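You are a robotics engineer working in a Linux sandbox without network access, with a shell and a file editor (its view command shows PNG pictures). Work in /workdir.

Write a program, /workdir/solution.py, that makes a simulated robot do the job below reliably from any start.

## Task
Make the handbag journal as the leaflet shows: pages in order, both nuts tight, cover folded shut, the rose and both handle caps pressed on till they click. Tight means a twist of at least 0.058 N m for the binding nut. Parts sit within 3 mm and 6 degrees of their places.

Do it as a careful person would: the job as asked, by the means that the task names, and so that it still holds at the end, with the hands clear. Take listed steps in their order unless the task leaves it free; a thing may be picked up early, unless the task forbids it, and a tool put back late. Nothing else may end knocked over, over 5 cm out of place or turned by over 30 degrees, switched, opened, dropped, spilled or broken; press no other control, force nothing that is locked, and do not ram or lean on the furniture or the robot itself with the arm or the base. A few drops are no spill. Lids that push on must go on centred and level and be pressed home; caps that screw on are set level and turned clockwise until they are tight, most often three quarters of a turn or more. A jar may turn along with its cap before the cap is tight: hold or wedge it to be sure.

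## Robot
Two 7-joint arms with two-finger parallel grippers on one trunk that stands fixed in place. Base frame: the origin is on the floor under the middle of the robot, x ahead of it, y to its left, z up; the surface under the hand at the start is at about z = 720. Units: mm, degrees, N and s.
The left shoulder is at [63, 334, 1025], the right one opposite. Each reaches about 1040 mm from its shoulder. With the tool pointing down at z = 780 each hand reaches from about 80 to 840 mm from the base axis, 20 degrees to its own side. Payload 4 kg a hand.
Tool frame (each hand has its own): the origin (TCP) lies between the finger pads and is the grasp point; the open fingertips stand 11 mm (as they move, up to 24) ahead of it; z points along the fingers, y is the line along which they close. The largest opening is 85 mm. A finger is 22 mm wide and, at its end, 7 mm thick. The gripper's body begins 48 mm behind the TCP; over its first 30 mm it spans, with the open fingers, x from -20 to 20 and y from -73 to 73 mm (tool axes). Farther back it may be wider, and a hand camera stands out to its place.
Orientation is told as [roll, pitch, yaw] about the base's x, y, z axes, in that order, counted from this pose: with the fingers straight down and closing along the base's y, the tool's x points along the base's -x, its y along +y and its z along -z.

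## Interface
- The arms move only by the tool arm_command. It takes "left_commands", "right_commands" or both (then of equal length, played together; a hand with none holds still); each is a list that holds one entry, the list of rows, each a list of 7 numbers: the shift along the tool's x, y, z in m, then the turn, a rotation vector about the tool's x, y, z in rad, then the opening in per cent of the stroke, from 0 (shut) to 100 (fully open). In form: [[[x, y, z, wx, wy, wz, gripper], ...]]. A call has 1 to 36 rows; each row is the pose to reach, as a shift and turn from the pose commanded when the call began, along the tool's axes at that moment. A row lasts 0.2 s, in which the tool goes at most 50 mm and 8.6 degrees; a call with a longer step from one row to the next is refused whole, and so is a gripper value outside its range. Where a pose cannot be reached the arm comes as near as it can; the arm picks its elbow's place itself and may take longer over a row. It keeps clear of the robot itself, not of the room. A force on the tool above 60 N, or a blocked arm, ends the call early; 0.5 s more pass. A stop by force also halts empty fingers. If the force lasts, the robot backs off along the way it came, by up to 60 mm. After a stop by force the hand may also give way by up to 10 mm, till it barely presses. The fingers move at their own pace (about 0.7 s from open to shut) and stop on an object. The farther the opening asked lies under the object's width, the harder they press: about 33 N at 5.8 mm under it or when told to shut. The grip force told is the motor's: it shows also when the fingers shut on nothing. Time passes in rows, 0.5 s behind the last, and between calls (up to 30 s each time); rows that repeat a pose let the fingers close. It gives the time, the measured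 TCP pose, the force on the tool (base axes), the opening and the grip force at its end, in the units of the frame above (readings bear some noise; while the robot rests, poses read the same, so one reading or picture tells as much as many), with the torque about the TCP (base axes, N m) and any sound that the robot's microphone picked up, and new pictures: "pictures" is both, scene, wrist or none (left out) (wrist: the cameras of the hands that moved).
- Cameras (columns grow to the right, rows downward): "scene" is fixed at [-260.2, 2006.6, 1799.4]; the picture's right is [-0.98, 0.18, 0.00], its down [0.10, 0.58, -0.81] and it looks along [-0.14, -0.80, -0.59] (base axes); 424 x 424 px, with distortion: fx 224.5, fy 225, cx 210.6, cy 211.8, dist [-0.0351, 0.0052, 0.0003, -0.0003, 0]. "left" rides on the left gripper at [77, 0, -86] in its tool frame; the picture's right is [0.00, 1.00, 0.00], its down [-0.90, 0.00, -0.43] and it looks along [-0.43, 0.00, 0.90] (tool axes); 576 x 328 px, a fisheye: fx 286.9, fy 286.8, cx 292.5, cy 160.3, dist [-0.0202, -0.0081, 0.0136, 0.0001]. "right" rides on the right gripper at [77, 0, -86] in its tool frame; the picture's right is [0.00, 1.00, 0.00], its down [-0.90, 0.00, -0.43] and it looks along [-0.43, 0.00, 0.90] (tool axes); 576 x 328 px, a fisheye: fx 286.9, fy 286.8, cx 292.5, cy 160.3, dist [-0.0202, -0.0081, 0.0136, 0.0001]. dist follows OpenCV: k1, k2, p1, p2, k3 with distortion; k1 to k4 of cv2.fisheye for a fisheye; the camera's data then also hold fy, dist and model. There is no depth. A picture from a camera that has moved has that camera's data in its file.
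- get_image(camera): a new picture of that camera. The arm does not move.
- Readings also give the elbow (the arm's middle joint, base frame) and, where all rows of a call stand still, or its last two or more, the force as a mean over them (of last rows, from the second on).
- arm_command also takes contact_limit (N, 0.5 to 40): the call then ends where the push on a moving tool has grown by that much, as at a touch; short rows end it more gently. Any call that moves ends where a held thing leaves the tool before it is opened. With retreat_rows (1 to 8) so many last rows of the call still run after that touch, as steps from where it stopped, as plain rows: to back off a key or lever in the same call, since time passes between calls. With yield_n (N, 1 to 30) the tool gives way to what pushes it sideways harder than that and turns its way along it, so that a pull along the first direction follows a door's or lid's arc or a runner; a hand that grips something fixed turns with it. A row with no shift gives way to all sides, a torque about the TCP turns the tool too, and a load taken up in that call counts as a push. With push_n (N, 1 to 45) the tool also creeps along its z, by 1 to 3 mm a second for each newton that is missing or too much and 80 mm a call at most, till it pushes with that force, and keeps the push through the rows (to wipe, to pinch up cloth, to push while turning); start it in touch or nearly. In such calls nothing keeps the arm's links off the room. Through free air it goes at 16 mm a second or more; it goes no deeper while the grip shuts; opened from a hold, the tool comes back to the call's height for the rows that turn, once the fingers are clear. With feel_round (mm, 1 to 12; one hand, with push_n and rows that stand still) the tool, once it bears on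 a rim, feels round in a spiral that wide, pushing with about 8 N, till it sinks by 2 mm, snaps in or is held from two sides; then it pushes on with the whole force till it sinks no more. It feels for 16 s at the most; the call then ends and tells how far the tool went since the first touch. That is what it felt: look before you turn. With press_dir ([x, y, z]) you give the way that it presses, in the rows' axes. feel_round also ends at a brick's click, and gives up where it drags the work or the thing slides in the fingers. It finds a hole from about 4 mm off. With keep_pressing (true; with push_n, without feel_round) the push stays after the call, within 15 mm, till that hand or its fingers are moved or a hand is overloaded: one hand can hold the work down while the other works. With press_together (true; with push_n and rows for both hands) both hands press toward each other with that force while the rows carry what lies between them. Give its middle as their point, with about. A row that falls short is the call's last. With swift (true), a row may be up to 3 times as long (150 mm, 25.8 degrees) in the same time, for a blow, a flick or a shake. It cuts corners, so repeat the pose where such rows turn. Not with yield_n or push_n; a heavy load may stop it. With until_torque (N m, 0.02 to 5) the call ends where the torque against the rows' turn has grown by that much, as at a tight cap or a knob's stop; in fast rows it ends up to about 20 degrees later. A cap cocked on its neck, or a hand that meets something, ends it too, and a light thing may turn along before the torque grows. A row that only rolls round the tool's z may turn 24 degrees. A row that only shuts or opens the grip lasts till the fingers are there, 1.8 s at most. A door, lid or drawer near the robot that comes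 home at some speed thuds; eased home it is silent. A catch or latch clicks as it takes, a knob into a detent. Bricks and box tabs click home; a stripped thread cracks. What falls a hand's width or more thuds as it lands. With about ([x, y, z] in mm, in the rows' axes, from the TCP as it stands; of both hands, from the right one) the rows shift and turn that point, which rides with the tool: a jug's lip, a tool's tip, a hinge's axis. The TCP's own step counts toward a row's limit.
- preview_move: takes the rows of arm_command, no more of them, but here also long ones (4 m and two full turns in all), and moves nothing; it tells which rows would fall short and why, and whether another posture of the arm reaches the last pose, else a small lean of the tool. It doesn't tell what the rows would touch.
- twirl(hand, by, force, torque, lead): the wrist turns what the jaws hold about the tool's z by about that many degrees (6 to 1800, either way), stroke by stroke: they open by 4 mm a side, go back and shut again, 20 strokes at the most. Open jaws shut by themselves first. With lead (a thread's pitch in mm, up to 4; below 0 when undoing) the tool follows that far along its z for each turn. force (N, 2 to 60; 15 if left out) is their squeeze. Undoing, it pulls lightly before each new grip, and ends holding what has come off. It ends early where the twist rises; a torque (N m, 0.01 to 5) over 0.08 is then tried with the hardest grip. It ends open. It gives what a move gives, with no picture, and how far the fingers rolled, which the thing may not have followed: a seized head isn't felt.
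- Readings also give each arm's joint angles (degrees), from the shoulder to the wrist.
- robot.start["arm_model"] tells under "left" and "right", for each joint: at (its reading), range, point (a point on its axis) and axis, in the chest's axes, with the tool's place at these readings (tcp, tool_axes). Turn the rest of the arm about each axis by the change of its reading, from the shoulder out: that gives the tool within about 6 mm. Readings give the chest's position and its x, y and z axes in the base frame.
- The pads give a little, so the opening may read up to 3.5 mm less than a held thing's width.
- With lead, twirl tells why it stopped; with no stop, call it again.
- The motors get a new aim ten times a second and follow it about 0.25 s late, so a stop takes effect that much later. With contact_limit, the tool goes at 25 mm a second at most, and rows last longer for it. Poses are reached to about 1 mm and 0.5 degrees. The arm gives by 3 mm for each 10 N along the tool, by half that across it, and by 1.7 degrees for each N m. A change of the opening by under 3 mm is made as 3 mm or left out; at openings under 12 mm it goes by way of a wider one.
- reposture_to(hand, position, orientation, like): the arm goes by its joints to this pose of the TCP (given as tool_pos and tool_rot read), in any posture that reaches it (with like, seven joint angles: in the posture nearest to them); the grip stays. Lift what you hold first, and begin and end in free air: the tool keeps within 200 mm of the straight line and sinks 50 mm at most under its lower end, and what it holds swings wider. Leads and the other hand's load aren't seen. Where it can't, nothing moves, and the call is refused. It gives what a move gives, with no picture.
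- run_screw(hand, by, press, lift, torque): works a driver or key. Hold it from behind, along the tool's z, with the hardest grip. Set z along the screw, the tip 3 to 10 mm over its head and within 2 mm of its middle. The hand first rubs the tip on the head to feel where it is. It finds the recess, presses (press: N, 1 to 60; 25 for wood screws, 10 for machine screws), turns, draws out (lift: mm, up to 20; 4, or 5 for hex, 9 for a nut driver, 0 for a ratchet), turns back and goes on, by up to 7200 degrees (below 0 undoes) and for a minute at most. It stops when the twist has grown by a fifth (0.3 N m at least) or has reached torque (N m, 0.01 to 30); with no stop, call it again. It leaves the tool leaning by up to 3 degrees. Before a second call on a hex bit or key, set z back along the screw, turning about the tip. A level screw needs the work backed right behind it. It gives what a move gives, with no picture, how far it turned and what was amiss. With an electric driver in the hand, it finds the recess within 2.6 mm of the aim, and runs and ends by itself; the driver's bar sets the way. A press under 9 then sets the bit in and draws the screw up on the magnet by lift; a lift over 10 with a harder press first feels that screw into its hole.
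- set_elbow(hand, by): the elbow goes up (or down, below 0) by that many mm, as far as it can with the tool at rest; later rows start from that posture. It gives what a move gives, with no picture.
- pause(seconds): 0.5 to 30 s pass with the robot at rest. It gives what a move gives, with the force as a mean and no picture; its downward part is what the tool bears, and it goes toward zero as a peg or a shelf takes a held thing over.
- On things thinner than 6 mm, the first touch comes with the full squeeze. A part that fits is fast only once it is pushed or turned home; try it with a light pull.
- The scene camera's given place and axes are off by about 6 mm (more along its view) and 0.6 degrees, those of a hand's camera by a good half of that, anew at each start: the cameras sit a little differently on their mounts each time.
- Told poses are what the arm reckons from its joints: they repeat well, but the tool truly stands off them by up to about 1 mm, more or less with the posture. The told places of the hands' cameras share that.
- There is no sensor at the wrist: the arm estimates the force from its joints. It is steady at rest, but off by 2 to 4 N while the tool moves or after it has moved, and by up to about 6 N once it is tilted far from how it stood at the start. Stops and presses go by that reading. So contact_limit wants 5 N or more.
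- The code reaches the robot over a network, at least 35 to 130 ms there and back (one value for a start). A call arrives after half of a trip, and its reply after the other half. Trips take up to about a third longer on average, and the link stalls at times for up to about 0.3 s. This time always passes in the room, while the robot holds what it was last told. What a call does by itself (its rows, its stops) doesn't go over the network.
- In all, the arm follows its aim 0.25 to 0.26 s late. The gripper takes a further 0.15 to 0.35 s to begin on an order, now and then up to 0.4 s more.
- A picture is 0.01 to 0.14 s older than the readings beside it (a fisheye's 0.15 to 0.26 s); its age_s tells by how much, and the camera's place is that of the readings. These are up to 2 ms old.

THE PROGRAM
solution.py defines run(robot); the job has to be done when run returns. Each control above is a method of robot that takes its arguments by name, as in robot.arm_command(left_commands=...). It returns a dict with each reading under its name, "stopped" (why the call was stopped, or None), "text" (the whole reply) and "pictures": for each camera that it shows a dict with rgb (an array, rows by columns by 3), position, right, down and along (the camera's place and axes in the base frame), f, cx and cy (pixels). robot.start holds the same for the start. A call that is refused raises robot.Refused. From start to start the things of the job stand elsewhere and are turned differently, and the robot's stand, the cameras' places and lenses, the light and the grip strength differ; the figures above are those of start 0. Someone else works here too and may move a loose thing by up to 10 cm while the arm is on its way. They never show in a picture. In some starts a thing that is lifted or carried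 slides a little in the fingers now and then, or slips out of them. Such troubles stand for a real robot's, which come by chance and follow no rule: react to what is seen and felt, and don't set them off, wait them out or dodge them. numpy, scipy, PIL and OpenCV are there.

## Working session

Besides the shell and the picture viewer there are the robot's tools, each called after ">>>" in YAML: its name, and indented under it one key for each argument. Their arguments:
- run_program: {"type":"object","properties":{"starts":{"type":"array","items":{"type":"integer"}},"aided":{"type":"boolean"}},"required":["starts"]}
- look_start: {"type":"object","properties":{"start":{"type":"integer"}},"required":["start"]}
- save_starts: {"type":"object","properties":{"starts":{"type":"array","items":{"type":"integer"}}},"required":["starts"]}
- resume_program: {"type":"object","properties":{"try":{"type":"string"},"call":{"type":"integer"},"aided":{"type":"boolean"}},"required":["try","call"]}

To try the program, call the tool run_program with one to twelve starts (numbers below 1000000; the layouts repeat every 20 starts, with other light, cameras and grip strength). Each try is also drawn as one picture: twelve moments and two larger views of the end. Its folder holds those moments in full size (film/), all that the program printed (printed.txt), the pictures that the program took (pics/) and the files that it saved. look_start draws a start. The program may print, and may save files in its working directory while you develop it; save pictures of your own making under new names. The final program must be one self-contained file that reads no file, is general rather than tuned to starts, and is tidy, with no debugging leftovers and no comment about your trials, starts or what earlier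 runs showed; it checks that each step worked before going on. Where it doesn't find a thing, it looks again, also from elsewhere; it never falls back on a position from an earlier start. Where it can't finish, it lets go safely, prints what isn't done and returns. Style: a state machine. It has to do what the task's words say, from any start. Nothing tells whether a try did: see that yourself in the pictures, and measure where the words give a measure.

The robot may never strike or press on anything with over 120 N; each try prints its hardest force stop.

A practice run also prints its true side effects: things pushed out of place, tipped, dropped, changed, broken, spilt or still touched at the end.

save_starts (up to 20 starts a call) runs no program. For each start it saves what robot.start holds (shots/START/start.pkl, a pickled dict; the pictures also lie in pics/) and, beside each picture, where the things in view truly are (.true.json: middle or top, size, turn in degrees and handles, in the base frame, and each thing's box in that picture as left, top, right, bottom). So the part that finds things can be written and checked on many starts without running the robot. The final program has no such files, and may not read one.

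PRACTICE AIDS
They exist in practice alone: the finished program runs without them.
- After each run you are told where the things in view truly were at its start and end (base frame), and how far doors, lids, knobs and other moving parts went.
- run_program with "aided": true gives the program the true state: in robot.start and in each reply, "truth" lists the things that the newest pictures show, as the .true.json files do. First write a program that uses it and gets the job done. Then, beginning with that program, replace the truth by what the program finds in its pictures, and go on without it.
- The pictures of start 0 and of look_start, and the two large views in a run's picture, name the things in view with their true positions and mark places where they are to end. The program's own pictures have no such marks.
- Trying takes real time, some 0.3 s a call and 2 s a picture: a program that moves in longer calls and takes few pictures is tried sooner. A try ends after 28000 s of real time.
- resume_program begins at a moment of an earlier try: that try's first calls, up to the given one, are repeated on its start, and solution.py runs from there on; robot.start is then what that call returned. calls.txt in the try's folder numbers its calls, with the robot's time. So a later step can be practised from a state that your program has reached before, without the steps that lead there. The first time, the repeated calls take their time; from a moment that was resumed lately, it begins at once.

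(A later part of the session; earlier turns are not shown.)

```bash
cd /workdir && cat src/h_job.py
```

```text
# ---------------------------------------------------------------- the job

FRONT_RISE = ((5, 5, 86), (10, 10, 82), (20, 20, 74), (30, 30, 70), (45, 45, 67), (60, 60, 64), (75, 75, 61),
              (90, 90, 58), (95, 100, 54), (98, 110, 48), (101, 120, 41))
FRONT_OVER = ((101, 130, 37), (101, 140, 34), (101, 149, 33))
FLAP_PATH = ((8, 9, 42), (16, 18, 41), (28, 31, 40), (42, 46, 39), (56, 62, 39), (70, 77, 38), (84, 92, 38),
             (93, 107, 38), (95, 120, 37), (95, 135, 37), (95, 147, 37))
STROKE_TURN, STROKES, TIGHT = 260.0, 6, 0.11
MOST_VISITS = 25


class Job(Bench):
    """One method for each state. It does one piece of work, checks it, and gives the next state."""

    def __init__(self, robot):
        super().__init__(robot)
        self.first_views = [self.left.view(), self.right.view()]
        self.missing_pages = list(PAGE_ORDER)
        self.bare_posts, self.loose_nuts, self.bare_pins = [0, 1], {}, [1, 0]

    def survey(self):
        cover, score = max(map(spot_cover, self.first_views), key=lambda find: find[1])
        if self.cover is None and score > 0.38:
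            self.cover = cover
        self.right.straighten()
        self.right.park()
        self.left.straighten()
        self.find_block(self.find_cover())
        return State.SEAT_COVER

    def seat_cover(self):
        self.find_cover()
        offset = inverse(self.seat()) @ self.cover
        if abs(offset[0, 3]) < 15 and abs(offset[1, 3]) < 7 and abs(yaw_of(offset)) < 5 and tilt_of(offset) < 2:
            self.cover = at_height(levelled(self.cover), BLOCK_Z + CARD)
            return State.CALIBRATE
        if self.clear_handle(np.inf):
            return State.SEAT_COVER
        arm = self.use(self.left)
        hold = pose(CLASP_POST + UP * (12 + finger_reach(5)), tool(0))
        by = 90 - yaw_of(self.cover) % 360
        midway = flat(self.seat()[:3, 3] - (35, 0, 0), yaw_of(self.cover) + by / 2)
        view = arm.shoot(raised(self.cover @ hold, 45), midway @ hold, self.seat() @ hold, opening=26)
        self.cover = self.fit_open(view, self.cover)
        if self.cover is None:
            raise Trouble("the cover is not where it was")
        arm.pick(self.cover, self.cover @ hold, 5, 0, clear=28, slack=3)
        arm.go(arm.putting(at_height(self.cover, 765)), step=8)
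        arm.go(*(arm.putting(at_height(place, 765)) for place in (midway, self.seat())), step=20)
        arm.go(arm.putting(raised(self.seat(), 15)), step=8, rest=3, pictures="wrist")
        held = self.fit_open(arm.view(), arm.load())
        if held is not None:
            arm.held = inverse(arm.pose) @ held
        arm.settle(arm.putting(raised(self.seat(), 8)), step=8)
        arm.touch(arm.putting(raised(self.seat(), -14)))
        self.cover = self.seat()
        arm.release(14)
        return State.SEAT_COVER

    def calibrate(self):
        if not self.calibrated:
            covers = [self.calibrate_arm(self.use(arm)) for arm in (self.right, self.left)]
            self.cover, self.right.bias = covers[1], covers[0] @ inverse(covers[1])
            self.calibrated = True
            self.find_block(self.find_cover())
            return State.SEAT_COVER
        self.cover = at_height(self.cover, self.cover_z)
        return State.STACK_PAGES

    def calibrate_arm(self, arm):
        """Feels for the cover's height, then finds the camera's errors from six pictures; gives the cover's pose."""
        centre = apply(self.cover, (10, 0, 0))
        views = [arm.shoot(arm.eased(pose(centre + shift, tool(yaw)), centre), opening=STROKE) for shift, yaw in
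                 (((0, 0, 170), -90), ((0, 70, 85), -90), ((0, -70, 85), -120), ((0, 0, 85), -180),
                  ((0, 0, 85), -260), ((-30, 30, 75), -240))]
        feeler = arm.eased(pose(centre + UP * finger_reach(0), tool(-180)), centre)
        shut = arm.shoot(raised(feeler, 12), height=800, opening=0)
        if not arm.touch(raised(feeler, -10)):
            raise Trouble("the cover was not felt", State.SEAT_COVER)
        self.cover_z = apply(arm.pose, [(x, y, finger_reach(0)) for x in (-9, 9) for y in (-4, 4)])[:, 2].min()
        arm.go(raised(arm.aim, 50), step=15)
        found = calibrate(views, shut, at_height(self.cover, self.cover_z), arm.correction)
        if found is None:
            raise Trouble("the cover's print was not found in all pictures", State.SEAT_COVER)
        arm.correction = found[0]
        return levelled(found[1])

    def stack_pages(self):
        if not self.missing_pages:
            return State.SET_NUTS
        name, level = self.missing_pages[0], PAGE_THICK * (len(PAGE_ORDER) - len(self.missing_pages) + 1)
        if not self.unchecked:
            self.lay_page(name, level)
        yaw = self.left.yaw
        stacked = any(self.page_shows(name, level, yaw + turned) for turned in (0, -50))
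        self.unchecked = False
        if not stacked:
            raise Trouble(f"the {name} page does not lie on the stack")
        self.missing_pages.pop(0)
        return State.STACK_PAGES

    def lay_page(self, name, level):
        """Takes a page by its long edges and threads it on the binding posts."""
        arm = self.use(self.left)
        if not self.colours:
            self.find_pages()
        page = self.pages.pop(name) if name in self.pages else self.find_page(name)
        seat = self.on_cover(arm, (PAGE_SEAT, 0, level))
        hold = min((pose((0, run, finger_reach(PAGE_WIDTH) - 5), tool(np.sign(run) * 90)) for run in (40, -40)),
                   key=lambda hold: arm.awkward(page @ hold) + arm.awkward(seat @ hold))
        view = arm.shoot(raised(page @ hold, 40), seat @ hold, height=800, opening=PAGE_WIDTH + 12)
        page = fit_page(view, page, (30, 30, 8, 1, 1, 30))
        if page is None or not self.may_be(name, page_colour(view, page)):
            raise Trouble(f"the {name} page is not where it was")
        page = levelled(page) if tilt_of(page) < 2.5 else page
        arm.pick(page, page @ hold, PAGE_WIDTH, PAGE_WIDTH - 2, clear=9, slack=4)
        over = BINDING_HEIGHT + PAGE_THICK - level
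        for _ in range(3):
            view = arm.shoot(arm.putting(raised(seat, over + 22)), height=810)
            page = likeliest([view], arm.slips(range(-16, 17, 4)), lambda eye: PAGE_OUTLINE, 3)
            page = fit_page(view, page, (10, 10, 3, 3, 3, 5), reach=3)
            if page is None:
                raise Trouble(f"the {name} page has slid in the fingers")
            arm.held = inverse(arm.pose) @ page
            if not self.track(arm, view):
                raise Trouble("the cover is not where it was", State.SEAT_COVER)
            seat = self.on_cover(arm, (PAGE_SEAT, 0, level))
            arm.settle(arm.putting(raised(seat, over + 4)), step=10)
            self.unchecked = True
            arm.touch(*(arm.putting(raised(seat, height)) for height in (over + 1.5, 3)))
            if arm.load()[2, 3] < seat[2, 3] + over - 3:
                arm.release(rise=30)
                return
            self.unchecked = False
        raise Trouble(f"the {name} page did not go over the posts")

    def page_shows(self, name, level, yaw):
        """Whether a picture with the hand at a yaw shows a page on the posts at a level, and not the one below."""
        view = self.look_at_cover(self.use(self.left), (PAGE_SEAT, 0, level), 135, [yaw], aside=0.25)
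        seat = self.on_cover(self.left, (PAGE_SEAT, 0, level))
        page = fit_page(view, seat, (5, 5, 5, 1, 1, 5), reach=2)
        top_two = PAGE_ORDER[:PAGE_ORDER.index(name) + 1][-2:]
        return (page is not None and (abs(page - seat)[:3, 3] < 2.5).all()
                and name in name_colours([page_colour(view, page)], self.colours, top_two))

    def nut_height(self, post):
        """The height of the nut on a binding post, or None if there is none."""
        arm = self.left
        view = self.look_at_cover(arm, BINDING_POSTS[post] + UP * NUT_LOOSE, 130, (-120, -90, -60), 0.6)
        return height_on_post(view, NUT, self.on_cover(arm, BINDING_POSTS[post])[:3, 3], np.arange(12, 25, 0.25))

    def set_nuts(self):
        if not self.bare_posts:
            return State.TIGHTEN_NUTS
        arm, post = self.left, self.bare_posts[0]
        self.right.park()
        seats = [(flat(BINDING_POSTS[post] + UP * NUT_LOOSE, yaw), pitch, 0)
                 for yaw in (150, 180, 210) for pitch in range(-18, 19, 6)]
        if not self.unchecked:
            self.bring(arm, NUT, self.fetch(NUT, seats), BINDING_HEIGHT, 800)
            arm.release(rise=30)
        height = self.nut_height(post)
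        self.unchecked = False
        if height is None or height > NUT_LOOSE + 2:
            raise Trouble("the nut does not sit on its post")
        self.loose_nuts[self.bare_posts.pop(0)] = 0
        return State.SET_NUTS

    def tighten_nuts(self):
        if not self.loose_nuts:
            return State.MAKE_ROOM
        arm, post = self.left, min(self.loose_nuts)
        if not self.right.pressing:
            self.hold_down(-68, 0)
        height = self.nut_height(post)
        if height is None:
            del self.loose_nuts[post]
            self.bare_posts.append(post)
            raise Trouble("a nut has come off its post", State.SET_NUTS)

        def grasp():
            foot = NUT_LOOSE - self.loose_nuts[post] * STROKE_TURN / 360 * NUT_PITCH
            upright = self.on_cover(arm, BINDING_POSTS[post] + UP * foot) @ NUT.hold(0, 0)
            return pose(upright[:3, 3], tool(arm.bearing(upright) - 180 + STROKE_TURN / 2))

        arm.travel(raised(grasp(), 12), height=800, opening=22)
        arm.settle(grasp(), step=6)
        while self.loose_nuts[post] < STROKES:
            arm.grip(NUT.squeeze)
            if arm.width < NUT.squeeze + 0.5:
                raise Trouble("the fingers did not close on the nut")
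            arm.go(raised(arm.aim, -1), loaded=True)
            stopped = arm.roll(-STROKE_TURN, loaded=True)
            self.loose_nuts[post] += 1
            arm.grip(22)
            if stopped or arm.roll(STROKE_TURN):
                raise Trouble("the wrist was stopped while it turned the nut")
            arm.settle(grasp())
        stops = 0
        for _ in range(4):
            arm.adopt(self.robot.twirl(hand=arm.name, by=720, force=15, lead=NUT_PITCH, torque=TIGHT))
            stops += "twist" in (arm.reply["stopped"] or "")
            if stops == 2:
                break
        arm.release(4, rise=30)
        height = self.nut_height(post)
        if stops < 2 or height is None or height > NUT_TIGHT + 1.5:
            raise Trouble("the nut is not tight on the pages")
        del self.loose_nuts[post]
        return State.TIGHTEN_NUTS

    def make_room(self):
        """Sees to it that nothing is in the way of the folding fingers, and that the rose is ready to be taken."""
        self.right.park()
        part, views = self.find_part(ROSE)
        u, v, _ = apply(inverse(self.cover), part[:3, 3])
        if tilt_of(part) > 10 or u < 220 and abs(v) < 30 or under_cover(self.cover, part[:3, 3], 12):
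            self.restage(ROSE, part, views)
            return State.MAKE_ROOM
        return State.MAKE_ROOM if self.clear_handle(2 - BEAD_RADIUS) else State.FOLD_FRONT

    def fold_front(self):
        self.right.park()
        arm = self.left
        if self.creased:
            arm.go(at_height(arm.aim, 880))
        self.look_at_cover(arm, (-50 * self.creased, 0, 0), 230 if self.creased else 170, (-120, -90))
        arm.travel(self.finger(arm, 190, 0, 40, STROKE, outer=False), height=arm.aim[2, 3])
        self.hold_down(-44, 25)
        self.hook_panel(arm, 0, STROKE, 175)
        self.creased = True
        self.lead_panel(arm, 0, STROKE, FRONT_RISE)
        self.hold_down(-75, 25)
        self.lead_panel(arm, 0, STROKE, FRONT_OVER)
        self.close_panel(arm, 0, STROKE, FRONT_OVER[-1], 40, (20, 34, 26))
        if not 22.5 < self.corner(arm)[2] < 27:
            raise Trouble("the front panel's eyelet did not go over the clasp post")
        arm.hold(14)
        self.folded = True
        return State.FOLD_FLAP

    def fold_flap(self):
        arm = self.right
        self.hook_panel(arm, FLAP_V, 56, -137)
        self.lead_panel(arm, FLAP_V, 56, FLAP_PATH)
        self.close_panel(arm, FLAP_V, 56, FLAP_PATH[-1], 44, (-14, -36, -33))
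        u, v, z = self.corner(arm)
        arm.go(self.finger(arm, u, v, z, lean=60), loaded=True, rest=2, pictures="wrist")
        _, score = locate([arm.view()], self.on_cover(arm), lambda eye: PRESSED_FLAP, 8, 0.5, (-2, 0, 2))
        if score < 0.25 or not 23.5 < z < 29.8:
            raise Trouble("the flap does not lie shut over the clasp post")
        arm.hold(12)
        self.left.go(moved(self.left.aim, 25 * self.cover[:3, 0] + 25 * UP), step=5)
        self.left.pressing = False
        return State.PRESS_ROSE

    def press_rose(self):
        arm = self.left
        seats = [(flat(CLASP_POST + UP * ROSE_HOME, 180), pitch, 0) for pitch in (0, -6, -12, -18)]
        self.press_on(ROSE, seats, CLASP_HEIGHT, 820)
        self.clasped = True
        arm.park()
        self.right.go(raised(self.right.aim, 25), step=5)
        self.right.pressing = False
        return State.LAY_HANDLE

    def lay_handle(self):
        arm = self.right
        view = self.bag_view()
        seat = self.on_cover(arm) @ HANDLE_SEAT
        handle = fit_handle([view], seat)
        if handle is not None and (abs(apply(handle - seat, HANDLE_ENDS)) < (3.5, 3.5, 11.5)).all():
            return State.PRESS_CAPS
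        self.find_handle()
        self.take_handle(seat)
        view = arm.shoot(arm.putting(raised(seat, 45)), height=CARRY_Z)
        handle = likeliest([view], arm.slips((-18, -12, -6, 0, 6, 12, 18), (-6, 0, 6)), handle_shape, 3)
        handle = fit_handle([view], handle, (5, 5, 3, 6, 6, 3))
        if handle is None:
            raise Trouble("the handle has slid in the fingers")
        arm.held = inverse(arm.pose) @ handle
        arm.go(arm.putting(raised(seat, 45)))
        arm.settle(arm.putting(raised(seat, PIN_HEIGHT + 4)), step=10)
        arm.touch(*(arm.putting(raised(seat, height)) for height in (PIN_HEIGHT + 1.5, 1.5)))
        arm.release()
        self.handle = seat
        return State.LAY_HANDLE

    def press_caps(self):
        if not self.bare_pins:
            return State.CHECK
        pin = EAR_PINS[self.bare_pins[0]]
        outward = np.sign(pin[1]) * 105
        seats = [(flat(pin + UP * CAP_HOME, outward + 90 - 90 * way), way * pitch, way * min(4, 4 - pitch / 4))
                 for way in (1, -1) for pitch in range(-12, 19, 6)]
        self.press_on(CAP, seats, PIN_HEIGHT, 805)
        self.bare_pins.pop(0)
        return State.PRESS_CAPS

    def check(self):
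        """Looks whether the bag is still shut under its rose, and both caps are on their pins."""
        arm = self.right
        self.bag_view()
        for index, pin in enumerate(EAR_PINS):
            post = self.on_cover(arm, pin)[:3, 3]
            if height_on_post(arm.look(post, 135, [-270], aside=0.6), CAP, post, [CAP_HOME], 2.5) is None:
                self.bare_pins.append(index)
        if self.bare_pins:
            raise Trouble("a cap is not on its pin", State.PRESS_CAPS)
        return State.DONE

    def recover(self, everything=False):
        """Puts back what is held and lifts the hands clear; a hand that holds the cover down stays, till the end."""
        for arm in (self.left, self.right):
            arm.pressing &= not everything
            try:
                if not arm.pressing:
                    arm.withdraw()
            except (Trouble, self.robot.Refused):
                arm.held = None
                arm.grip(arm.width + 10)


def run(robot):
    job, state, visits = Job(robot), State.SURVEY, Counter()
    while state is not State.DONE and visits[state] < MOST_VISITS:
        visits[state] += 1
        try:
            state = getattr(job, state.name.lower())()
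        except (Trouble, robot.Refused, ValueError, cv2.error) as trouble:
            print(f"Trouble while {state.value}: {trouble}")
            job.recover()
            state = getattr(trouble, "back", None) or state
    job.recover(everything=True)
    job.left.park()
    job.right.park()
    if state is State.DONE:
        print("The journal is finished.")
    else:
        print("Not done:", ", ".join(later.value for later in list(State)[list(State).index(state):-1]))
```

```bash
cd /workdir && cat src/f_arm.py src/e2_parts.py
```

```text
# ---------------------------------------------------------------- the arms

class Trouble(Exception):
    """A step did not go as it should; back names an earlier state that has to be done again."""

    def __init__(self, message, back=None):
        super().__init__(message)
        self.back = back


TRAVEL_Z = 815.0
CARRY_Z = 835.0      # a held thing clears the folded bag
STROKE = 85.0
WRIST = vec(0, 0, -310)
ALL_YAWS = np.arange(0, 360, 15.0)
HAND_HULL = np.array([(102, y, z) for y in (-25, 25) for z in (-70, -110)]
                     + [(x, y, -48) for x in (-20, 20) for y in (-73, 73)]
                     + [55 * toward(angle) + UP * z for angle in ALL_YAWS for z in (-130, -310)])


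class Arm:
    """One arm: its measured pose, the pose last commanded, its camera and what it holds."""

    def __init__(self, robot, name):
        self.robot, self.name = robot, name
        self.side = 1 if name == "left" else -1
        self.shoulder = (np.array(robot.start["chest position"])
                         + robot.start["arm_model"][name]["point"][1])
        self.correction = np.zeros(7)
        self.bias = np.eye(4)    # turns a true pose into the one that this arm measures
        self.fence = np.inf      # x of the leaflet's foot
        self.held = None         # a held thing's pose in the tool frame
        self.origin = None       # the tool pose in which it was picked up
        self.let_go_at = None    # where it was lost or put back after trouble
        self.fumbles = []        # grasps that came to nothing
        self.pressing = False    # the fingers hold the cover down
        self.clicked = False
        self.opening = STROKE
        self.adopt(robot.start)

    def read(self, reply):
        self.reply = reply
        angles = Rotation.from_euler("xyz", reply[self.name + "_tool_rot"], degrees=True)
        self.pose = pose(reply[self.name + "_tool_pos"], angles.as_matrix() @ TOOL_DOWN)
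        self.width = reply[self.name + "_width"]
        self.joints = reply[self.name + "_joint angles"]
        self.force = vec(*reply[self.name + "_wrist_force"])
        self.clicked |= any(sound in reply.get("text", "").partition("heard:")[2] for sound in ("snap", "click"))

    def adopt(self, reply):
        """Takes the measured pose as the commanded one, after a call that found its own way."""
        self.read(reply)
        self.aim = self.pose
        wound = self.bearing(self.pose) - 180 - self.side * self.joints[6]
        self.yaw = wound + wrap(yaw_and_lean(self.pose)[0] - wound)

    def view(self):
        return View(self.reply["pictures"][self.name], self.pose, self.width, self.correction)

    def load(self):
        """Where the held thing is."""
        return self.pose @ self.held

    def putting(self, place):
        """The tool pose that brings the held thing to a place."""
        return place @ inverse(self.held)

    def slips(self, pitches, rolls=(0,)):
        """Poses to which the held thing may have slid: turned about the closing line or across it, and sunk."""
        tip = apply(self.pose, UP * (finger_reach(self.width) - 4))
        return [raised(pivoted(self.load(), tip, self.pose[:3, :3] @ (roll, pitch, 0)), -sunk)
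                for pitch in pitches for roll in rolls for sunk in (0, 2.5)]

    # -- which poses suit the arm

    def bearing(self, target):
        """The direction of the forearm as the leant tool sees it; the last joint turns from there."""
        reach = apply(target, WRIST) - self.shoulder
        bend = np.arccos(np.clip((norm(reach) ** 2 + 314 ** 2 - 421 ** 2) / (628 * norm(reach)), -1, 1))
        slope = min(bend - np.arcsin(unit(reach)[2]), 1.2)
        forearm = toward(heading(reach)) * np.cos(slope) - UP * np.sin(slope)
        return heading(turn(-yaw_and_lean(target)[1]) @ forearm)

    def strain(self, target):
        """By how many mm the wrist would be outside its comfortable distance from the shoulder."""
        distance = norm(apply(target, WRIST) - self.shoulder)
        return max(0.0, distance - 712, 275 - distance)

    def awkward(self, target):
        """A cost for strain, for a wrist near its stop, a hand near the leaflet and a grasp that has failed."""
        x, _, z = apply(target, HAND_HULL).T
        room = abs(wrap(yaw_and_lean(target)[0] - self.bearing(target)))
        failed = sum(norm((target - old)[:3, 3]) < 8 and abs(target[:3, 1] @ old[:3, 1]) > 0.9 for old in self.fumbles)
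        return (self.strain(target) + 2 * max(0, 30 - room) + 25 * failed
                + max(0, (x - 0.36 * (z - TABLE_Z)).max() - self.fence))

    def effort(self, target):
        return self.awkward(target) + norm(yaw_and_lean(target)[1]) / 4 + abs(self.winding(target) - self.yaw) / 40

    def eased(self, target, point):
        """The pose, leant about a point as little as brings it into comfortable reach."""
        axis = unit(np.cross(UP, point - self.shoulder))
        for angle in sorted(range(-45, 46, 2), key=abs):
            if self.strain(target) == 0:
                break
            leant = pivoted(target, point, axis * angle)
            if self.strain(leant) == 0:
                return leant
        return target

    def winding(self, *targets):
        """The yaw of the first target, in the turn that leaves the wrist most room for them all."""
        yaws = np.unwrap([yaw_and_lean(target)[0] for target in targets], period=360)
        offsets = np.unwrap([yaw - self.bearing(target) for yaw, target in zip(yaws, targets)], period=360)
        middle = (offsets.min() + offsets.max()) / 2
        return yaws[0] + wrap(middle + 180) - 180 - middle

    # -- moves

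    def play(self, rows, loaded=False, **options):
        """Runs rows (pose, yaw in full turns); gives why they stopped early, or None.

        loaded says that the tool presses on something and so stands off its commanded pose.
        """
        while rows:
            batch, rows = rows[:36], rows[36:]
            steps = [inverse(self.aim) @ row for row, _ in batch]
            commands = [[*map(float, s[:3, 3] / 1000), *map(float, np.radians(rotvec_of(s))),
                         self.opening / STROKE * 100] for s in steps]
            extra = {k: v for k, v in options.items() if not (rows and k == "pictures")}
            reply = self.robot.arm_command(**{self.name + "_commands": [commands]}, **extra)
            self.read(reply)
            self.aim, self.yaw = batch[-1]
            stopped = reply["stopped"] or ("out of reach" if "out of reach" in reply["text"] else None)
            distance, angle = gap(self.aim, self.pose)
            if stopped or not loaded and (distance > 2 or angle > 1):
                self.adopt(reply)
            if stopped:
                return stopped
        return None

    def move(self, *targets, opening=None, step=45.0, yaw=None, rest=0, **options):
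        """Goes through the targets in straight lines; yaw names the last one's yaw in full turns."""
        if opening is not None:
            self.opening = float(np.clip(opening, 0, STROKE))
        rows = []
        position, (_, lean), angle = self.aim[:3, 3], yaw_and_lean(self.aim), self.yaw
        for target in targets:
            new_angle, new_lean = yaw_and_lean(target)
            near = angle if yaw is None or target is not targets[-1] else yaw
            new_angle = near + wrap(new_angle - near)
            count = int(np.ceil(max(norm(target[:3, 3] - position) / step, 1,
                                    np.hypot(new_angle - angle, 1.3 * norm(new_lean - lean)) / 7.5)))
            for k in np.arange(1, count + 1) / count:
                row_angle = angle + k * (new_angle - angle)
                rows.append((pose(position + k * (target[:3, 3] - position),
                                  tool(row_angle, lean + k * (new_lean - lean))), row_angle))
            position, lean, angle = target[:3, 3], new_lean, new_angle
        return self.play(rows + (rows[-1:] or [(self.aim, self.yaw)]) * rest, **options)

    def go(self, *targets, **options):
        """A move that must get there."""
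        stopped = self.move(*targets, **options)
        if stopped:
            raise Trouble(f"the {self.name} arm stopped: {stopped}")

    def roll(self, by, **options):
        """Turns the upright tool about its axis in the fastest rows; clockwise is below 0."""
        angles = np.linspace(0, by, int(np.ceil(abs(by) / 23.5)) + 1)[1:]
        return self.play([(self.aim @ flat((0, 0, 0), -angle), self.yaw + angle) for angle in angles], **options)

    def settle(self, target, **options):
        """Goes to a pose, so that the next move takes out what the motors leave over."""
        self.go(target, rest=1, **options)
        self.aim = self.pose

    def travel(self, target, *later, height=TRAVEL_Z, opening=None, **options):
        """Goes up, across and down to a pose, with the wrist turned to suit the later poses too."""
        height = max(height, min(self.aim[2, 3], target[2, 3]))
        if self.aim[2, 3] < height - 1:
            self.go(at_height(self.aim, height), step=20)
        self.pressing = False
        above = at_height(target, max(height, target[2, 3]))
        low = target[2, 3] < height
        self.go(above, yaw=self.winding(target, *later), opening=opening, step=45 if self.held is None else 25,
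                **({} if low else options))
        if low:
            self.go(target, step=20, **options)

    def shoot(self, target=None, *later, **options):
        """A picture from a pose, taken once the arm has come to rest."""
        if target is None:
            self.go(rest=1, pictures="wrist")
        else:
            self.travel(target, *later, rest=3, pictures="wrist", **options)
        return self.view()

    def look(self, point, height, yaws=ALL_YAWS, aside=0.2):
        """A picture of a point from a height over it, with the camera aside by a share of that height."""
        poses = [self.eased(pose(point + UP * (height - 86) + toward(yaw) * (77 - aside * height), tool(yaw)), point)
                 for yaw in yaws]
        return self.shoot(min(poses, key=self.effort), opening=STROKE if self.held is None else None)

    def grip(self, opening):
        self.move(opening=opening, rest=1, loaded=True)

    def touch(self, *targets):
        """Moves gently down through some poses; tells whether something was met on the way.

        The force is only an estimate, so a stop counts once it has come twice at the same height.
        """
        stop = np.inf
        while True:
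            ahead = [target for target in targets[:-1] if target[2, 3] < self.pose[2, 3]]
            stopped = self.move(*ahead, targets[-1], step=2.0, contact_limit=6.0)
            if stopped and "force" not in stopped and "blocked" not in stopped:
                raise Trouble(f"the {self.name} arm stopped: {stopped}")
            if self.pose[2, 3] > min(stop - 0.7, np.inf if stopped else targets[-1][2, 3] + 1.8):
                self.adopt(self.reply)
                return True
            if not stopped:
                return False
            stop = self.pose[2, 3]

    def push(self, force, *shifts, rows=10, **options):
        """Presses straight down with a force, and wipes through some shifts from where the tool is."""
        self.move(*(moved(self.aim, shift) for shift in shifts), step=1.5, rest=rows, push_n=force,
                  press_dir=[float(c) for c in -self.aim[2, :3]], **options)
        self.adopt(self.reply)

    def hold(self, force):
        """Presses straight down, and goes on pressing while the other hand works."""
        self.push(force, rows=6, keep_pressing=True)
        self.pressing = True

    def press_home(self, forces):
        """Presses harder and harder till it clicks, and eases off."""
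        for force in forces:
            if not self.clicked:
                self.push(force)
        self.push(3, rows=5)

    def pick(self, thing, grasp, width, squeeze, clear, slack):
        """Takes a thing of a width from a height clear over its grasp; the floor may be slack higher than thought."""
        advance = finger_reach(width) - finger_reach(self.opening)      # the fingertips come down as they close
        self.fumbles.append(grasp)
        self.settle(raised(grasp, clear + 3), step=20)
        floor = self.touch(raised(grasp, clear), raised(grasp, -advance))
        if self.pose[2, 3] > grasp[2, 3] + slack:
            raise Trouble("the fingers met something before they were round the part")
        self.go(raised(self.aim, advance + 0.8 * floor))
        self.grip(squeeze)
        if not width - 3.5 < self.width < width + 2 or self.width < squeeze + 0.5:
            raise Trouble("the fingers did not close on the part")
        self.fumbles.pop()
        self.held, self.origin, self.let_go_at = inverse(self.pose) @ thing, self.pose, None

    def release(self, by=10.0, rise=45.0):
        self.held = None
        self.grip(self.width + by)
        self.go(raised(self.aim, rise), step=12)

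    def withdraw(self):
        """After trouble: puts back what is still held, and lifts the hand clear."""
        self.adopt(self.reply)
        if self.held is not None:
            if self.width > self.opening + 0.5:
                self.travel(raised(self.origin, 20), height=max(self.aim[2, 3] + 10, CARRY_Z))
                self.touch(self.origin)
                self.fumbles.append(self.origin)
            self.let_go_at = vec(*self.load()[:2, 3], BLOCK_Z)
        if self.held is not None or self.aim[2, 3] < TRAVEL_Z and not self.pressing:
            self.release(6)

    def park(self):
        if self.side * self.aim[1, 3] < 480 or self.aim[2, 3] < 880:
            yaw = np.clip(self.yaw, -280, -80)
            self.travel(pose((400, 520 * self.side, 900), tool(yaw)), height=860, opening=STROKE)

    def straighten(self):
        """Brings the arm into its usual posture, with the elbow over the line to the hand."""
        if self.joints[1] < 0 or abs(self.joints[2]) > 100:
            target = pose((450, self.pose[1, 3], max(1000, self.pose[2, 3] - 50)), tool(-90))
            azimuth = heading(target[:3, 3] - self.shoulder)
            self.adopt(self.robot.reposture_to(
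                hand=self.name, position=[float(c) for c in target[:3, 3]], orientation=[0, 0, -90],
                like=[-self.side * azimuth, 35, 0, 95, 0, 50, self.side * (azimuth - 90)]))

# ---------------------------------------------------------------- finding nuts, rose and caps

def ring_mask(inner, outer, sector=None):
    """Weights for the mean over a ring of 1 mm cells, or over a sixth of it."""
    cells = plane_grid(-22, 22, -22, 22, 1)
    radius = np.linalg.norm(cells, axis=2)
    mask = np.clip(outer + 0.5 - radius, 0, 1) * np.clip(radius - inner + 0.5, 0, 1)
    if sector is not None:
        mask *= np.degrees(np.arctan2(cells[..., 1], cells[..., 0])) % 360 // 60 == sector
    return mask / mask.sum()


def standout(image, core, inner, outer, spared=0):
    """How far a disc rises over the sectors of a ring round it, but for the highest few."""
    around = np.sort([correlate(image, ring_mask(inner, outer, k)) for k in range(6)], 0)
    return correlate(image, ring_mask(-1, core)) - around[-1 - spared]


def nut_clue(colours):
    """High at a grey thing with a dark hole, or, as a nut on its rim shows none, with edges all by itself."""
    body, light = correlate(colours, ring_mask(3.5, 6.5)), np.log(colours.sum(2) + 30)
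    grey = np.ptp(body, axis=2) < 0.3 * (body.max(2) + 20)
    edges = np.linalg.norm(np.gradient(blur(light, 0.8)), axis=0)
    return np.maximum(standout(-light, 1.6, 4, 6), 5 * standout(edges, 7, 13, 19, 1)) * grey


def rose_clue(colours):
    pink = colours @ np.float32([1, -1.5, 0.5]) / (colours.sum(2) + 60)
    return 10 * standout(pink, 11, 17, 21, 1) * (correlate(warmth(colours), ring_mask(-1, 11)) < 0.22)


def goldness(colours):
    return (colours[..., 1] - colours[..., 2]) / (colours[..., 1:].sum(-1) + 30)


def cap_clue(colours):
    return 3 * standout(goldness(colours), 5, 10, 14, 1)


class Kind:
    """A kind of round part. Its frame: origin in the middle of its foot, z along its axis."""

    def __init__(self, name, profile, creases, clue, gold, clearance, squeeze):
        self.name, self.profile, self.clue, self.gold = name, np.array(profile, float), clue, gold
        self.clearance, self.squeeze = clearance, squeeze
        self.radius, self.height = self.profile.max(0)
        self.shape, self.rim = turned_shape(profile, creases), creases[0][1]

    def middle(self, part):
        return apply(part, UP * self.height / 2)

    def lying(self, middle, tilt, direction):
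        return pose(middle, turn(toward(direction + 90) * tilt)) @ pose(-UP * self.height / 2)

    def flipped(self, part):
        """The part turned over, with its foot where its top rim was."""
        return part @ pose(UP * self.rim, turn((180, 0, 0)))

    def suits(self, views, point):
        """Whether the pictures show this kind's colour at a point."""
        colours = [view.sample(point + plane_grid(-4, 4, -4, 4, 1) @ view.frame[:3, :3].T)[0] for view in views]
        return self.gold[0] < np.median(goldness(np.array(colours))) < self.gold[1]

    def lowest(self, part):
        """The height of the part's lowest point."""
        tilt = np.radians(tilt_of(part))
        return part[2, 3] + (self.profile @ (-np.sin(tilt), np.cos(tilt))).min()

    def hold(self, pitch, offset):
        """The tool's pose in the part's frame: pitched about the closing line, and offset from the axis."""
        slope = np.sin(np.radians(pitch))
        tip = vec(offset, 0, max(self.clearance - offset * slope, 1.2 + 11 * abs(slope)))
        return pose(tip, tool(0, (0, pitch, 0))) @ pose(-UP * finger_reach(2 * self.radius))


NUT = Kind("nut", [(6.2, 0), (7, 0.8), (7, 7.2), (6.2, 8)], [(2.5, 8, 90, 90), (2.5, 0, -90, -90)], nut_clue,
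           gold=(-0.15, 0.15), clearance=1.5, squeeze=11)
ROSE = Kind("rose", [(11.9, 0), (11.9, 10.2), (11.2, 11)], [(1.6, 11, 90, 90), (2.5, 0, -90, -90)], rose_clue,
            gold=(-0.3, 0.1), clearance=2.5, squeeze=0)
CAP = Kind("cap", [(6.5, 0), (6.5, 10.2), (4.8, 11.1), (2.5, 11.8), (0.5, 12)],
           [(6.5, 10.2, 0, 60), (6.5, 0, 0, -90), (2.5, 0, -90, -90)], cap_clue,
           gold=(0.23, 1), clearance=3.0, squeeze=0)

# How a part may lie: its axis's tilt and that tilt's direction. It stands, lies on its side, or leans on something.
ROUGH_STANCES = [(0, 0)] + [(90, direction) for direction in range(0, 180, 45)]
STANCES = ([(0, 0)], [(90, direction) for direction in range(0, 360, 15)],
           [(tilt, direction) for tilt in (22, 42, 66) for direction in range(0, 360, 30)])


def spot_parts(view, kind):
    """Places in a picture that may hold a part of a kind: (quality, pose) for each."""
    grid, colours, seen = view.overhead(BOARD_Z + 6, 1.0, 1.2)
    clue = kind.clue(colours) * ndimage.binary_erosion(seen, iterations=8)
    return [(clue[cell], pose(grid[cell])) for cell in peaks(clue, 8, 0.15)[:40] if kind.suits([view], grid[cell])]


def hole_in_foot(views, part):
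    """Above 0 where the pictures show a dark hole in a part's foot, below 0 where they show none."""
    cells = plane_grid(-5, 5, -5, 5, 0.5)
    radius, depths = np.linalg.norm(cells, axis=2), []
    for view in views:
        colours, seen = view.sample(apply(part, cells))
        if unit(apply(inverse(part), view.position))[2] < -0.3 and seen.all():
            light = np.log(colours.sum(2) + 30)
            depths.append(np.median(light[(radius > 3.3) & (radius < 5)]) - np.percentile(light[radius < 2.5], 25))
    return np.mean(depths) - 0.3 if depths else 0.0


def fit_part(views, kind, point):
    """A part's pose near a point of the first picture, however it lies, and how well it matches."""
    def search(middles, stances, reach):
        guesses = [kind.lying(middle, *stance) for middle in middles for stance in stances]
        return likeliest(views, guesses, kind.shape, reach)

    def refine(part):
        part, _ = fit_edges(views, part, kind.shape, (5, 5, 3, *[0 if level(part) else 5] * 3), (1.2, 0.8))
        return part, locate(views, part, kind.shape, 0.5)[1]

    def level(part):
        return abs(part[2, 2]) > 0.999

    def merit(fit):
        part, score = fit
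        end = part[2, 2] if kind is NUT else hole_in_foot(views, part) - hole_in_foot(views, kind.flipped(part))
        return score + 0.04 * level(part) + (0.01 if kind is NUT else 0.15) * end

    heights = np.arange(724, 776, 3.0)
    middle = kind.middle(search([views[0].on_plane(views[0].pixel(point), UP * z) for z in heights], ROUGH_STANCES, 6))
    parts = [search([middle + UP * rise for rise in (-3, -1.5, 0, 1.5, 3)], stances, 3) for stances in STANCES]
    return max((refine(end) for part in parts for end in (part, kind.flipped(part))), key=merit)


def fit_held(view, kind, part):
    """A held part's pose near a guess, or None. The pads centre it, but it may sit anywhere along them."""
    across = view.hand[:3, 1]

    def centred(guess):
        return moved(guess, across * np.dot(view.hand[:3, 3] - guess[:3, 3], across))

    guesses = [moved(centred(part), np.cross(across, UP) * shift) for shift in np.arange(-4, 4.1, 0.25)]
    part = max(guesses, key=lambda guess: locate([view], guess, kind.shape, 0, 0.25)[1])
    part, met = fit_edges([view], part, kind.shape, (1, 1, 0, 0, 0, 0), (0.6,))
    return centred(part) if met > 0.6 else None


def height_on_post(view, kind, post, heights, reach=0.5):
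    """The height over a post's base at which a picture shows a part's foot, or None if the part is not there."""
    scores = [locate([view], pose(post + UP * z), kind.shape, reach)[1] for z in heights]
    return heights[np.argmax(scores)] if max(scores) > 0.3 else None


def clutter(view, z):
    """Where a level plane shows edges, or is out of sight: its points, and a value from 0 to 1 for each."""
    grid, colours, seen = view.overhead(z, 1.0, 0.8)
    slopes = np.linalg.norm(np.gradient(blur(np.log(colours + 20), 1.5), axis=(0, 1)), axis=(0, 3))
    return grid, np.where(seen, np.clip(slopes / 0.08 - 0.4, 0, 1), 0.3)
```

View /workdir/view/a.png

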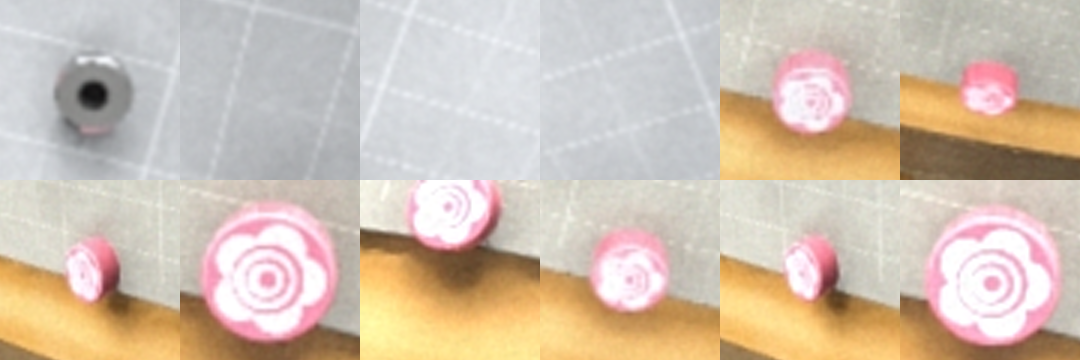

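```bash
cd /workdir && cat rl.py lg.sh tr.py opt.py dev.py | head -220; ./lg.sh 032_start203 590 640 200
```

```text
from dev import *
import pickle
class Run:
    def __init__(s,name):
        s.dir=f'runs/{name}'; d=pickle.load(open(s.dir+'/snaps.pkl','rb')); s.snaps=d['snaps']; s.pics={}
        fs=glob.glob(s.dir+'/pics/*t.png'); ps=np.array([json.load(open(f[:-4]+'.json'))['position'] for f in fs]); ns=np.array([int(f.split('/')[-1].split('_')[0]) for f in fs])
        for n,h,c,w,*pos in d['pics']:
            s.pics[n]=(fs[np.argmin(np.linalg.norm(ps-pos[0],axis=1)+abs(ns-n)*1e-5)],c,w,*pos[1:])
    def __call__(s,n): return load(*s.pics[n])
    def snap(s,n): return pickle.loads(s.snaps[max(k for k in s.snaps if k<=n)][1])
def crop(v,point,*sets,r=40,scale=5):
    c=v.pixel(point).round().astype(int); c=np.clip(c,[r,r],[576-r,328-r])
    return overlay(v,*sets,scale=scale,crop=(c[0]-r,c[1]-r,c[0]+r,c[1]+r))
def ol(v,shape,p): return apply(p,outline_of(shape,p,v)[:,0])
#!/bin/bash
# lg.sh run from to
awk -v a=$2 -v b=$3 '{n=substr($1,2)+0} n>=a && n<=b' runs/$1/log.txt | grep -v " pick \| foot " | sed -e 's/ q \[.*//' -e 's/-> None (/(/' -e 's/\], /] /g' -e 's/, /,/g' -e 's/  */ /g' | cut -c1-${4:-200}


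import time, functools, pickle
T0=time.time()
np.set_printoptions(suppress=True,linewidth=200,precision=2)
def P(m): return None if m is None else (m[:3,3].round(1).tolist(),round(yaw_of(m),1),round(tilt_of(m),1))
def extra(r): return '|'.join(l for l in r['text'].split('\n') if l.strip() and not l.startswith(('left_','right_','time_s','chest','left joints','right joints','pictures','picture')))
class Log:
    f=open('log.txt','w'); t=0; n=0; pics=[]
def log(*a):
    print(f'[{Log.n} {Log.t:.0f}s]',*a,file=Log.f,flush=True)
def S(x):
    if isinstance(x,np.ndarray): return P(x) if x.shape==(4,4) else x.astype(float).round(2).tolist() if x.size<12 else '..'
    if isinstance(x,(tuple,list)): return [S(y) for y in x[:6]]
    if isinstance(x,np.ndarray) and x.shape==(3,): return [round(float(y),1) for y in x]
    if isinstance(x,(float,np.floating)): return round(float(x),2)
    if isinstance(x,View): return f'V{getattr(x,"n","")}'
    if isinstance(x,(Kind,Arm)): return x.name
    if callable(x): return 'f'
    return x
def traced(name,nargs=0,depth=[0]):
    fn=globals()[name]
    @functools.wraps(fn)
    def w(*a,**k):
        depth[0]+=1
        try: r=fn(*a,**k)
        finally: depth[0]-=1
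        if depth[0]==0 or name=='fit_edges' and Log.top: log('  ',name,*S(a[:nargs]),'->',S(r))
        return r
    globals()[name]=w
Log.top=False
for n,k in (('spot_cover',1),('spot_block',1),('fit_cover',2),('calibrate',0),('fit_page',2),('spot_pages',1),('spot_handle',1),('fit_handle',2),('fit_bag',2),('fit_part',3),('height_on_post',2),('locate',2),('fit_held',3),('likeliest',1),('fit_edges',1)): traced(n,k)
_fp=fit_part
def fit_part(views,kind,point):
    r=_fp(views,kind,point); T=[t for t in (getattr(Log,'truth',None) or []) if kind.name in t['name']]; m=kind.middle(r[0])
    if T:
        t=min(T,key=lambda t:norm(t['centre']-m)); log('     true',t['centre'],'yaw',t['yaw'],'tilt',t['tilt'],'| fit',m.round(1).tolist(),'dir',round(heading(r[0][:3,2])),'tilt',round(tilt_of(r[0])))
    return r
def method(cls,name,after=None):
    fn=getattr(cls,name)
    def w(self,*a,**k):
        r=fn(self,*a,**k)
        log('  ',getattr(self,'name',''),name,*S(a[:2]),'->',S(r),*(after(self,*a) if after else ()))
        return r
    setattr(cls,name,w)
def st(a,*_): return P(a.pose),'w',a.width,'F',a.reply[a.name+'_wrist_force'],'q',[int(q) for q in a.joints]
for n in('touch','push','pick','grip','roll'): method(Arm,n,st)
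for n in('foot','corner'): method(Bench,n)
_nl=Bench.note_leads
def note_leads(self,view,kind):
    global locate
    keep=locate; locate=locate.__wrapped__
    _nl(self,view,kind); locate=keep
    log('   leads',kind.name,S(view),[(round(float(q),2),int(p[0,3]),int(p[1,3])) for q,p in self.leads[kind][:6]])
Bench.note_leads=note_leads
_view=Arm.view
def view(self):
    v=_view(self); v.n=Log.n; Log.pics.append((Log.n,self.name,self.correction.copy(),self.width,list(v.picture["position"]),self.pose)); return v
Arm.view=view
class Spy:
    def __init__(self,robot): self.robot=robot; self.start=robot.start; self.Refused=robot.Refused
    def __getattr__(self,name):
        def call(**k):
            try: r=getattr(self.robot,name)(**k)
            except self.robot.Refused as e: log('REFUSED',name,e); raise
            Log.n+=1; Log.t=r.get('time_s',Log.t); e=extra(r)[:400].partition('truth')[0]; Log.truth=r.get('truth') or getattr(Log,'truth',None)
            if e and 'changed by as much as was asked' not in e or 'sound' in e: log('   !',name,e[:330])
            return r
        return call
def snapshot(job):
    d={k:v for k,v in job.__dict__.items() if k not in('robot','left','right','leads','first_views','handle_view')}
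    d['leads']={k.name:v for k,v in job.leads.items()}
    for a in(job.left,job.right): d[a.name]={k:v for k,v in a.__dict__.items() if k not in('robot','reply')}
    return pickle.dumps(d)
STOP=None; SKIP=(); SNAPS={}
for s in list(State)[:-1]:
    def wrapstate(s,fn):
        def w(self):
            if STOP and list(State).index(s)>=list(State).index(State[STOP]): return State.DONE
            if s.name in SKIP: return list(State)[list(State).index(s)+1]
            print(f'{s.name[:9]}@{Log.n}',end=' '); log('==',s.name,'real',int(time.time()-T0))
            SNAPS[Log.n]=(s.name,snapshot(self)); pickle.dump({'snaps':SNAPS,'pics':Log.pics},open('snaps.pkl','wb'))
            try: return fn(self)
            except Exception as e: log('XX',type(e).__name__,e); raise
        return w
    setattr(Job,s.name.lower(),wrapstate(s,getattr(Job,s.name.lower())))
_run=run
def run(robot):
    try: _run(Spy(robot))
    finally:
        pickle.dump({'snaps':SNAPS,'pics':Log.pics},open('snaps.pkl','wb')); print('end',Log.n,Log.t,'real',int(time.time()-T0))

import os
START=int(os.getcwd().split('start')[-1].split('_')[0])
LIMIT={s.name:8 for s in State}; LIMIT.update({"FOLD_FRONT":3,"FOLD_FLAP":5,"CHECK":2}); TMAX=1700
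_hook=Bench.hook_panel
def hook(self,arm,v,width,end):
    try: _hook(self,arm,v,width,end)
    finally: log('   hooked',arm.name,'z0',round(self.finger(arm,end,v,0,width,outer=False)[2,3],1),*st(arm))
Bench.hook_panel=hook
import glob,json,time,sys
exec(''.join(open(f).read() for f in sorted(glob.glob('/workdir/src/[a-e]*.py'))))
np.set_printoptions(suppress=True,linewidth=200,precision=2)
import pickle,re,functools
def campose(d):
    l,_,r=np.linalg.svd([d["right"],d["down"],d["along"]]); return pose(d["position"],(l@r).T)
@functools.lru_cache(None)
def offset(s,h):
    st=pickle.load(open(f'shots/{s}/start.pkl','rb'))
    return (campose(st['pictures'][h])@inverse(CAMERA_MOUNT))[:3,3]-st[h+'_tool_pos']
def load(f,corr=np.zeros(7),width=85.,hand=None):
    d=json.load(open(f[:-4]+'.json')); d['rgb']=cv2.imread(f)[...,::-1].copy()
    if hand is None:
        hand=campose(d)@inverse(CAMERA_MOUNT); m=re.search(r'(?:start|shots/)(\d+)',f)
        if m and int(m[1])<20: hand=moved(hand,-offset(int(m[1]),f[:-4].split('_')[-1]))
    return View(d,hand,width,corr)
def save(ims,cols=1,out='view/a.png',scale=1):
    ims=[np.clip(np.dstack([i]*3) if i.ndim==2 else i,0,255).astype(np.uint8) for i in ims]
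    if scale!=1: ims=[cv2.resize(i,None,fx=scale,fy=scale,interpolation=cv2.INTER_CUBIC if scale>1 else cv2.INTER_AREA) for i in ims]
    h=max(i.shape[0] for i in ims); w=max(i.shape[1] for i in ims)
    M=np.zeros(((len(ims)+cols-1)//cols*h,cols*w,3),np.uint8)
    for k,i in enumerate(ims): M[k//cols*h:k//cols*h+i.shape[0],k%cols*w:k%cols*w+i.shape[1]]=i
    cv2.imwrite(out,M[...,::-1])
def P(m): return None if m is None else (m[:3,3].round(2).tolist(),round(yaw_of(m),2),round(tilt_of(m),2))
def overlay(v,*sets,scale=3,crop=None):
    im=cv2.resize(np.clip(v.rgb,0,255).astype(np.uint8),None,fx=scale,fy=scale,interpolation=cv2.INTER_CUBIC)
    for pts,col in zip(sets,((255,0,0),(0,0,255),(0,200,0),(255,0,255),(0,255,255))):
        for q in v.pixel(np.asarray(pts).reshape(-1,3)): cv2.circle(im,tuple(int(round(x)) for x in (q+.5)*scale-.5),1,col,-1)
    if crop is not None: im=im[crop[1]*scale:crop[3]*scale,crop[0]*scale:crop[2]*scale]
    return im
def pics(run,hand): return sorted(glob.glob(f'runs/{run}/pics/*{hand}.png'))
def toolpose(v): return v.hand
[591 1316s] right touch ([441.7,59.2,780.2] 15.7,174.0) ([441.7,59.2,768.7] 15.7,174.0) -> True ([442.0,59.2,771.4] 15.9,174.4) w 12.9 F [0.8,-0.2,6.3]
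[592 1318s] right push 12 ([442.2,59.4,771.3] 15.8,174.5) w 12.9 F [-0.2,-1.4,11.9]
[593 1321s] right push 19 ([442.4,59.6,771.2] 15.8,174.5) w 12.9 F [-1.7,-2.8,18.8]
[594 1324s] ! arm_command heard: snap
[594 1324s] right push 25 ([442.8,59.8,769.7] 15.9,174.6) w 12.9 F [-3.7,-3.9,25.3]
[595 1325s] right push 3 ([442.6,59.9,769.7] 15.9,174.3) w 12.9 F [3.0,1.3,3.6]
[596 1327s] right grip 18.9 ([441.5,59.7,768.3] 15.9,174.3) w 18.9 F [1.1,1.3,1.0]
[597 1328s] == PRESS_CAPS real 3506
[597 1328s] == CHECK real 3506
[599 1332s] fit_bag V599 ([511.3,94.6,735.1] 90.6,0.0) -> ([510.5,95.3,735.1] 91.0,0.0)
[601 1339s] height_on_post V601 cap -> None
[604 1344s] height_on_post V604 cap -> 6.0
[604 1344s] XX Trouble a cap is not on its pin
[605 1345s] right grip 90.9 ([578.5,58.5,784.2] -89.9,179.9) w 84.9 F [1.2,1.2,1.9]
[606 1347s] == PRESS_CAPS real 3518
[607 1350s] leads cap V607 []
[608 1352s] leads cap V608 []
[609 1355s] leads cap V609 []
[610 1357s] leads cap V610 []
[611 1360s] leads cap V611 []
[612 1362s] leads cap V612 [(0.25,594,570)]
[612 1362s] XX Trouble no loose cap was found
[612 1362s] == PRESS_CAPS real 3530
[613 1364s] ! arm_command right hand out of reach,approached as far as the arm can: row 1 (row 1: joint 4 at its end (1 is at the shoulder); short by 20.0 mm and 2.0 degrees)
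[613 1364s] XX Trouble the right arm stopped: out of reach
[613 1364s] == PRESS_CAPS real 3531
[614 1366s] ! arm_command right hand out of reach,approached as far as the arm can: row 1 (row 1: joint 4 at its end (1 is at the shoulder); short by 38.0 mm and 3.0 degrees)
[614 1366s] XX Trouble the right arm stopped: out of reach
[614 1366s] == PRESS_CAPS real 3533
[615 1368s] ! arm_command right hand out of reach,approached as far as the arm can: row 1 (row 1: joint 4 at its end (1 is at the shoulder); short by 38.0 mm and 3.0 degrees)
[615 1368s] XX Trouble the right arm stopped: out of reach
[615 1368s] == PRESS_CAPS real 3534
[616 1370s] ! arm_command right hand out of reach,approached as far as the arm can: row 1 (row 1: joint 4 at its end (1 is at the shoulder); short by 38.0 mm and 3.0 degrees)
[616 1370s] XX Trouble the right arm stopped: out of reach
[616 1370s] == PRESS_CAPS real 3536
[617 1371s] ! arm_command right hand out of reach,approached as far as the arm can: row 1 (row 1: joint 4 at its end (1 is at the shoulder); short by 38.0 mm and 3.0 degrees)
[617 1371s] XX Trouble the right arm stopped: out of reach
[617 1371s] == PRESS_CAPS real 3537
[618 1373s] ! arm_command right hand out of reach,approached as far as the arm can: row 1 (row 1: joint 4 at its end (1 is at the shoulder); short by 38.0 mm and 3.0 degrees)
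[618 1373s] XX Trouble the right arm stopped: out of reach
[618 1373s] == PRESS_CAPS real 3539
[619 1375s] ! arm_command right hand out of reach,approached as far as the arm can: row 1 (row 1: joint 4 at its end (1 is at the shoulder); short by 38.0 mm and 3.0 degrees)
[619 1375s] XX Trouble the right arm stopped: out of reach
[620 1375s] ! get_image taken
[621 1375s] ! get_image taken
```

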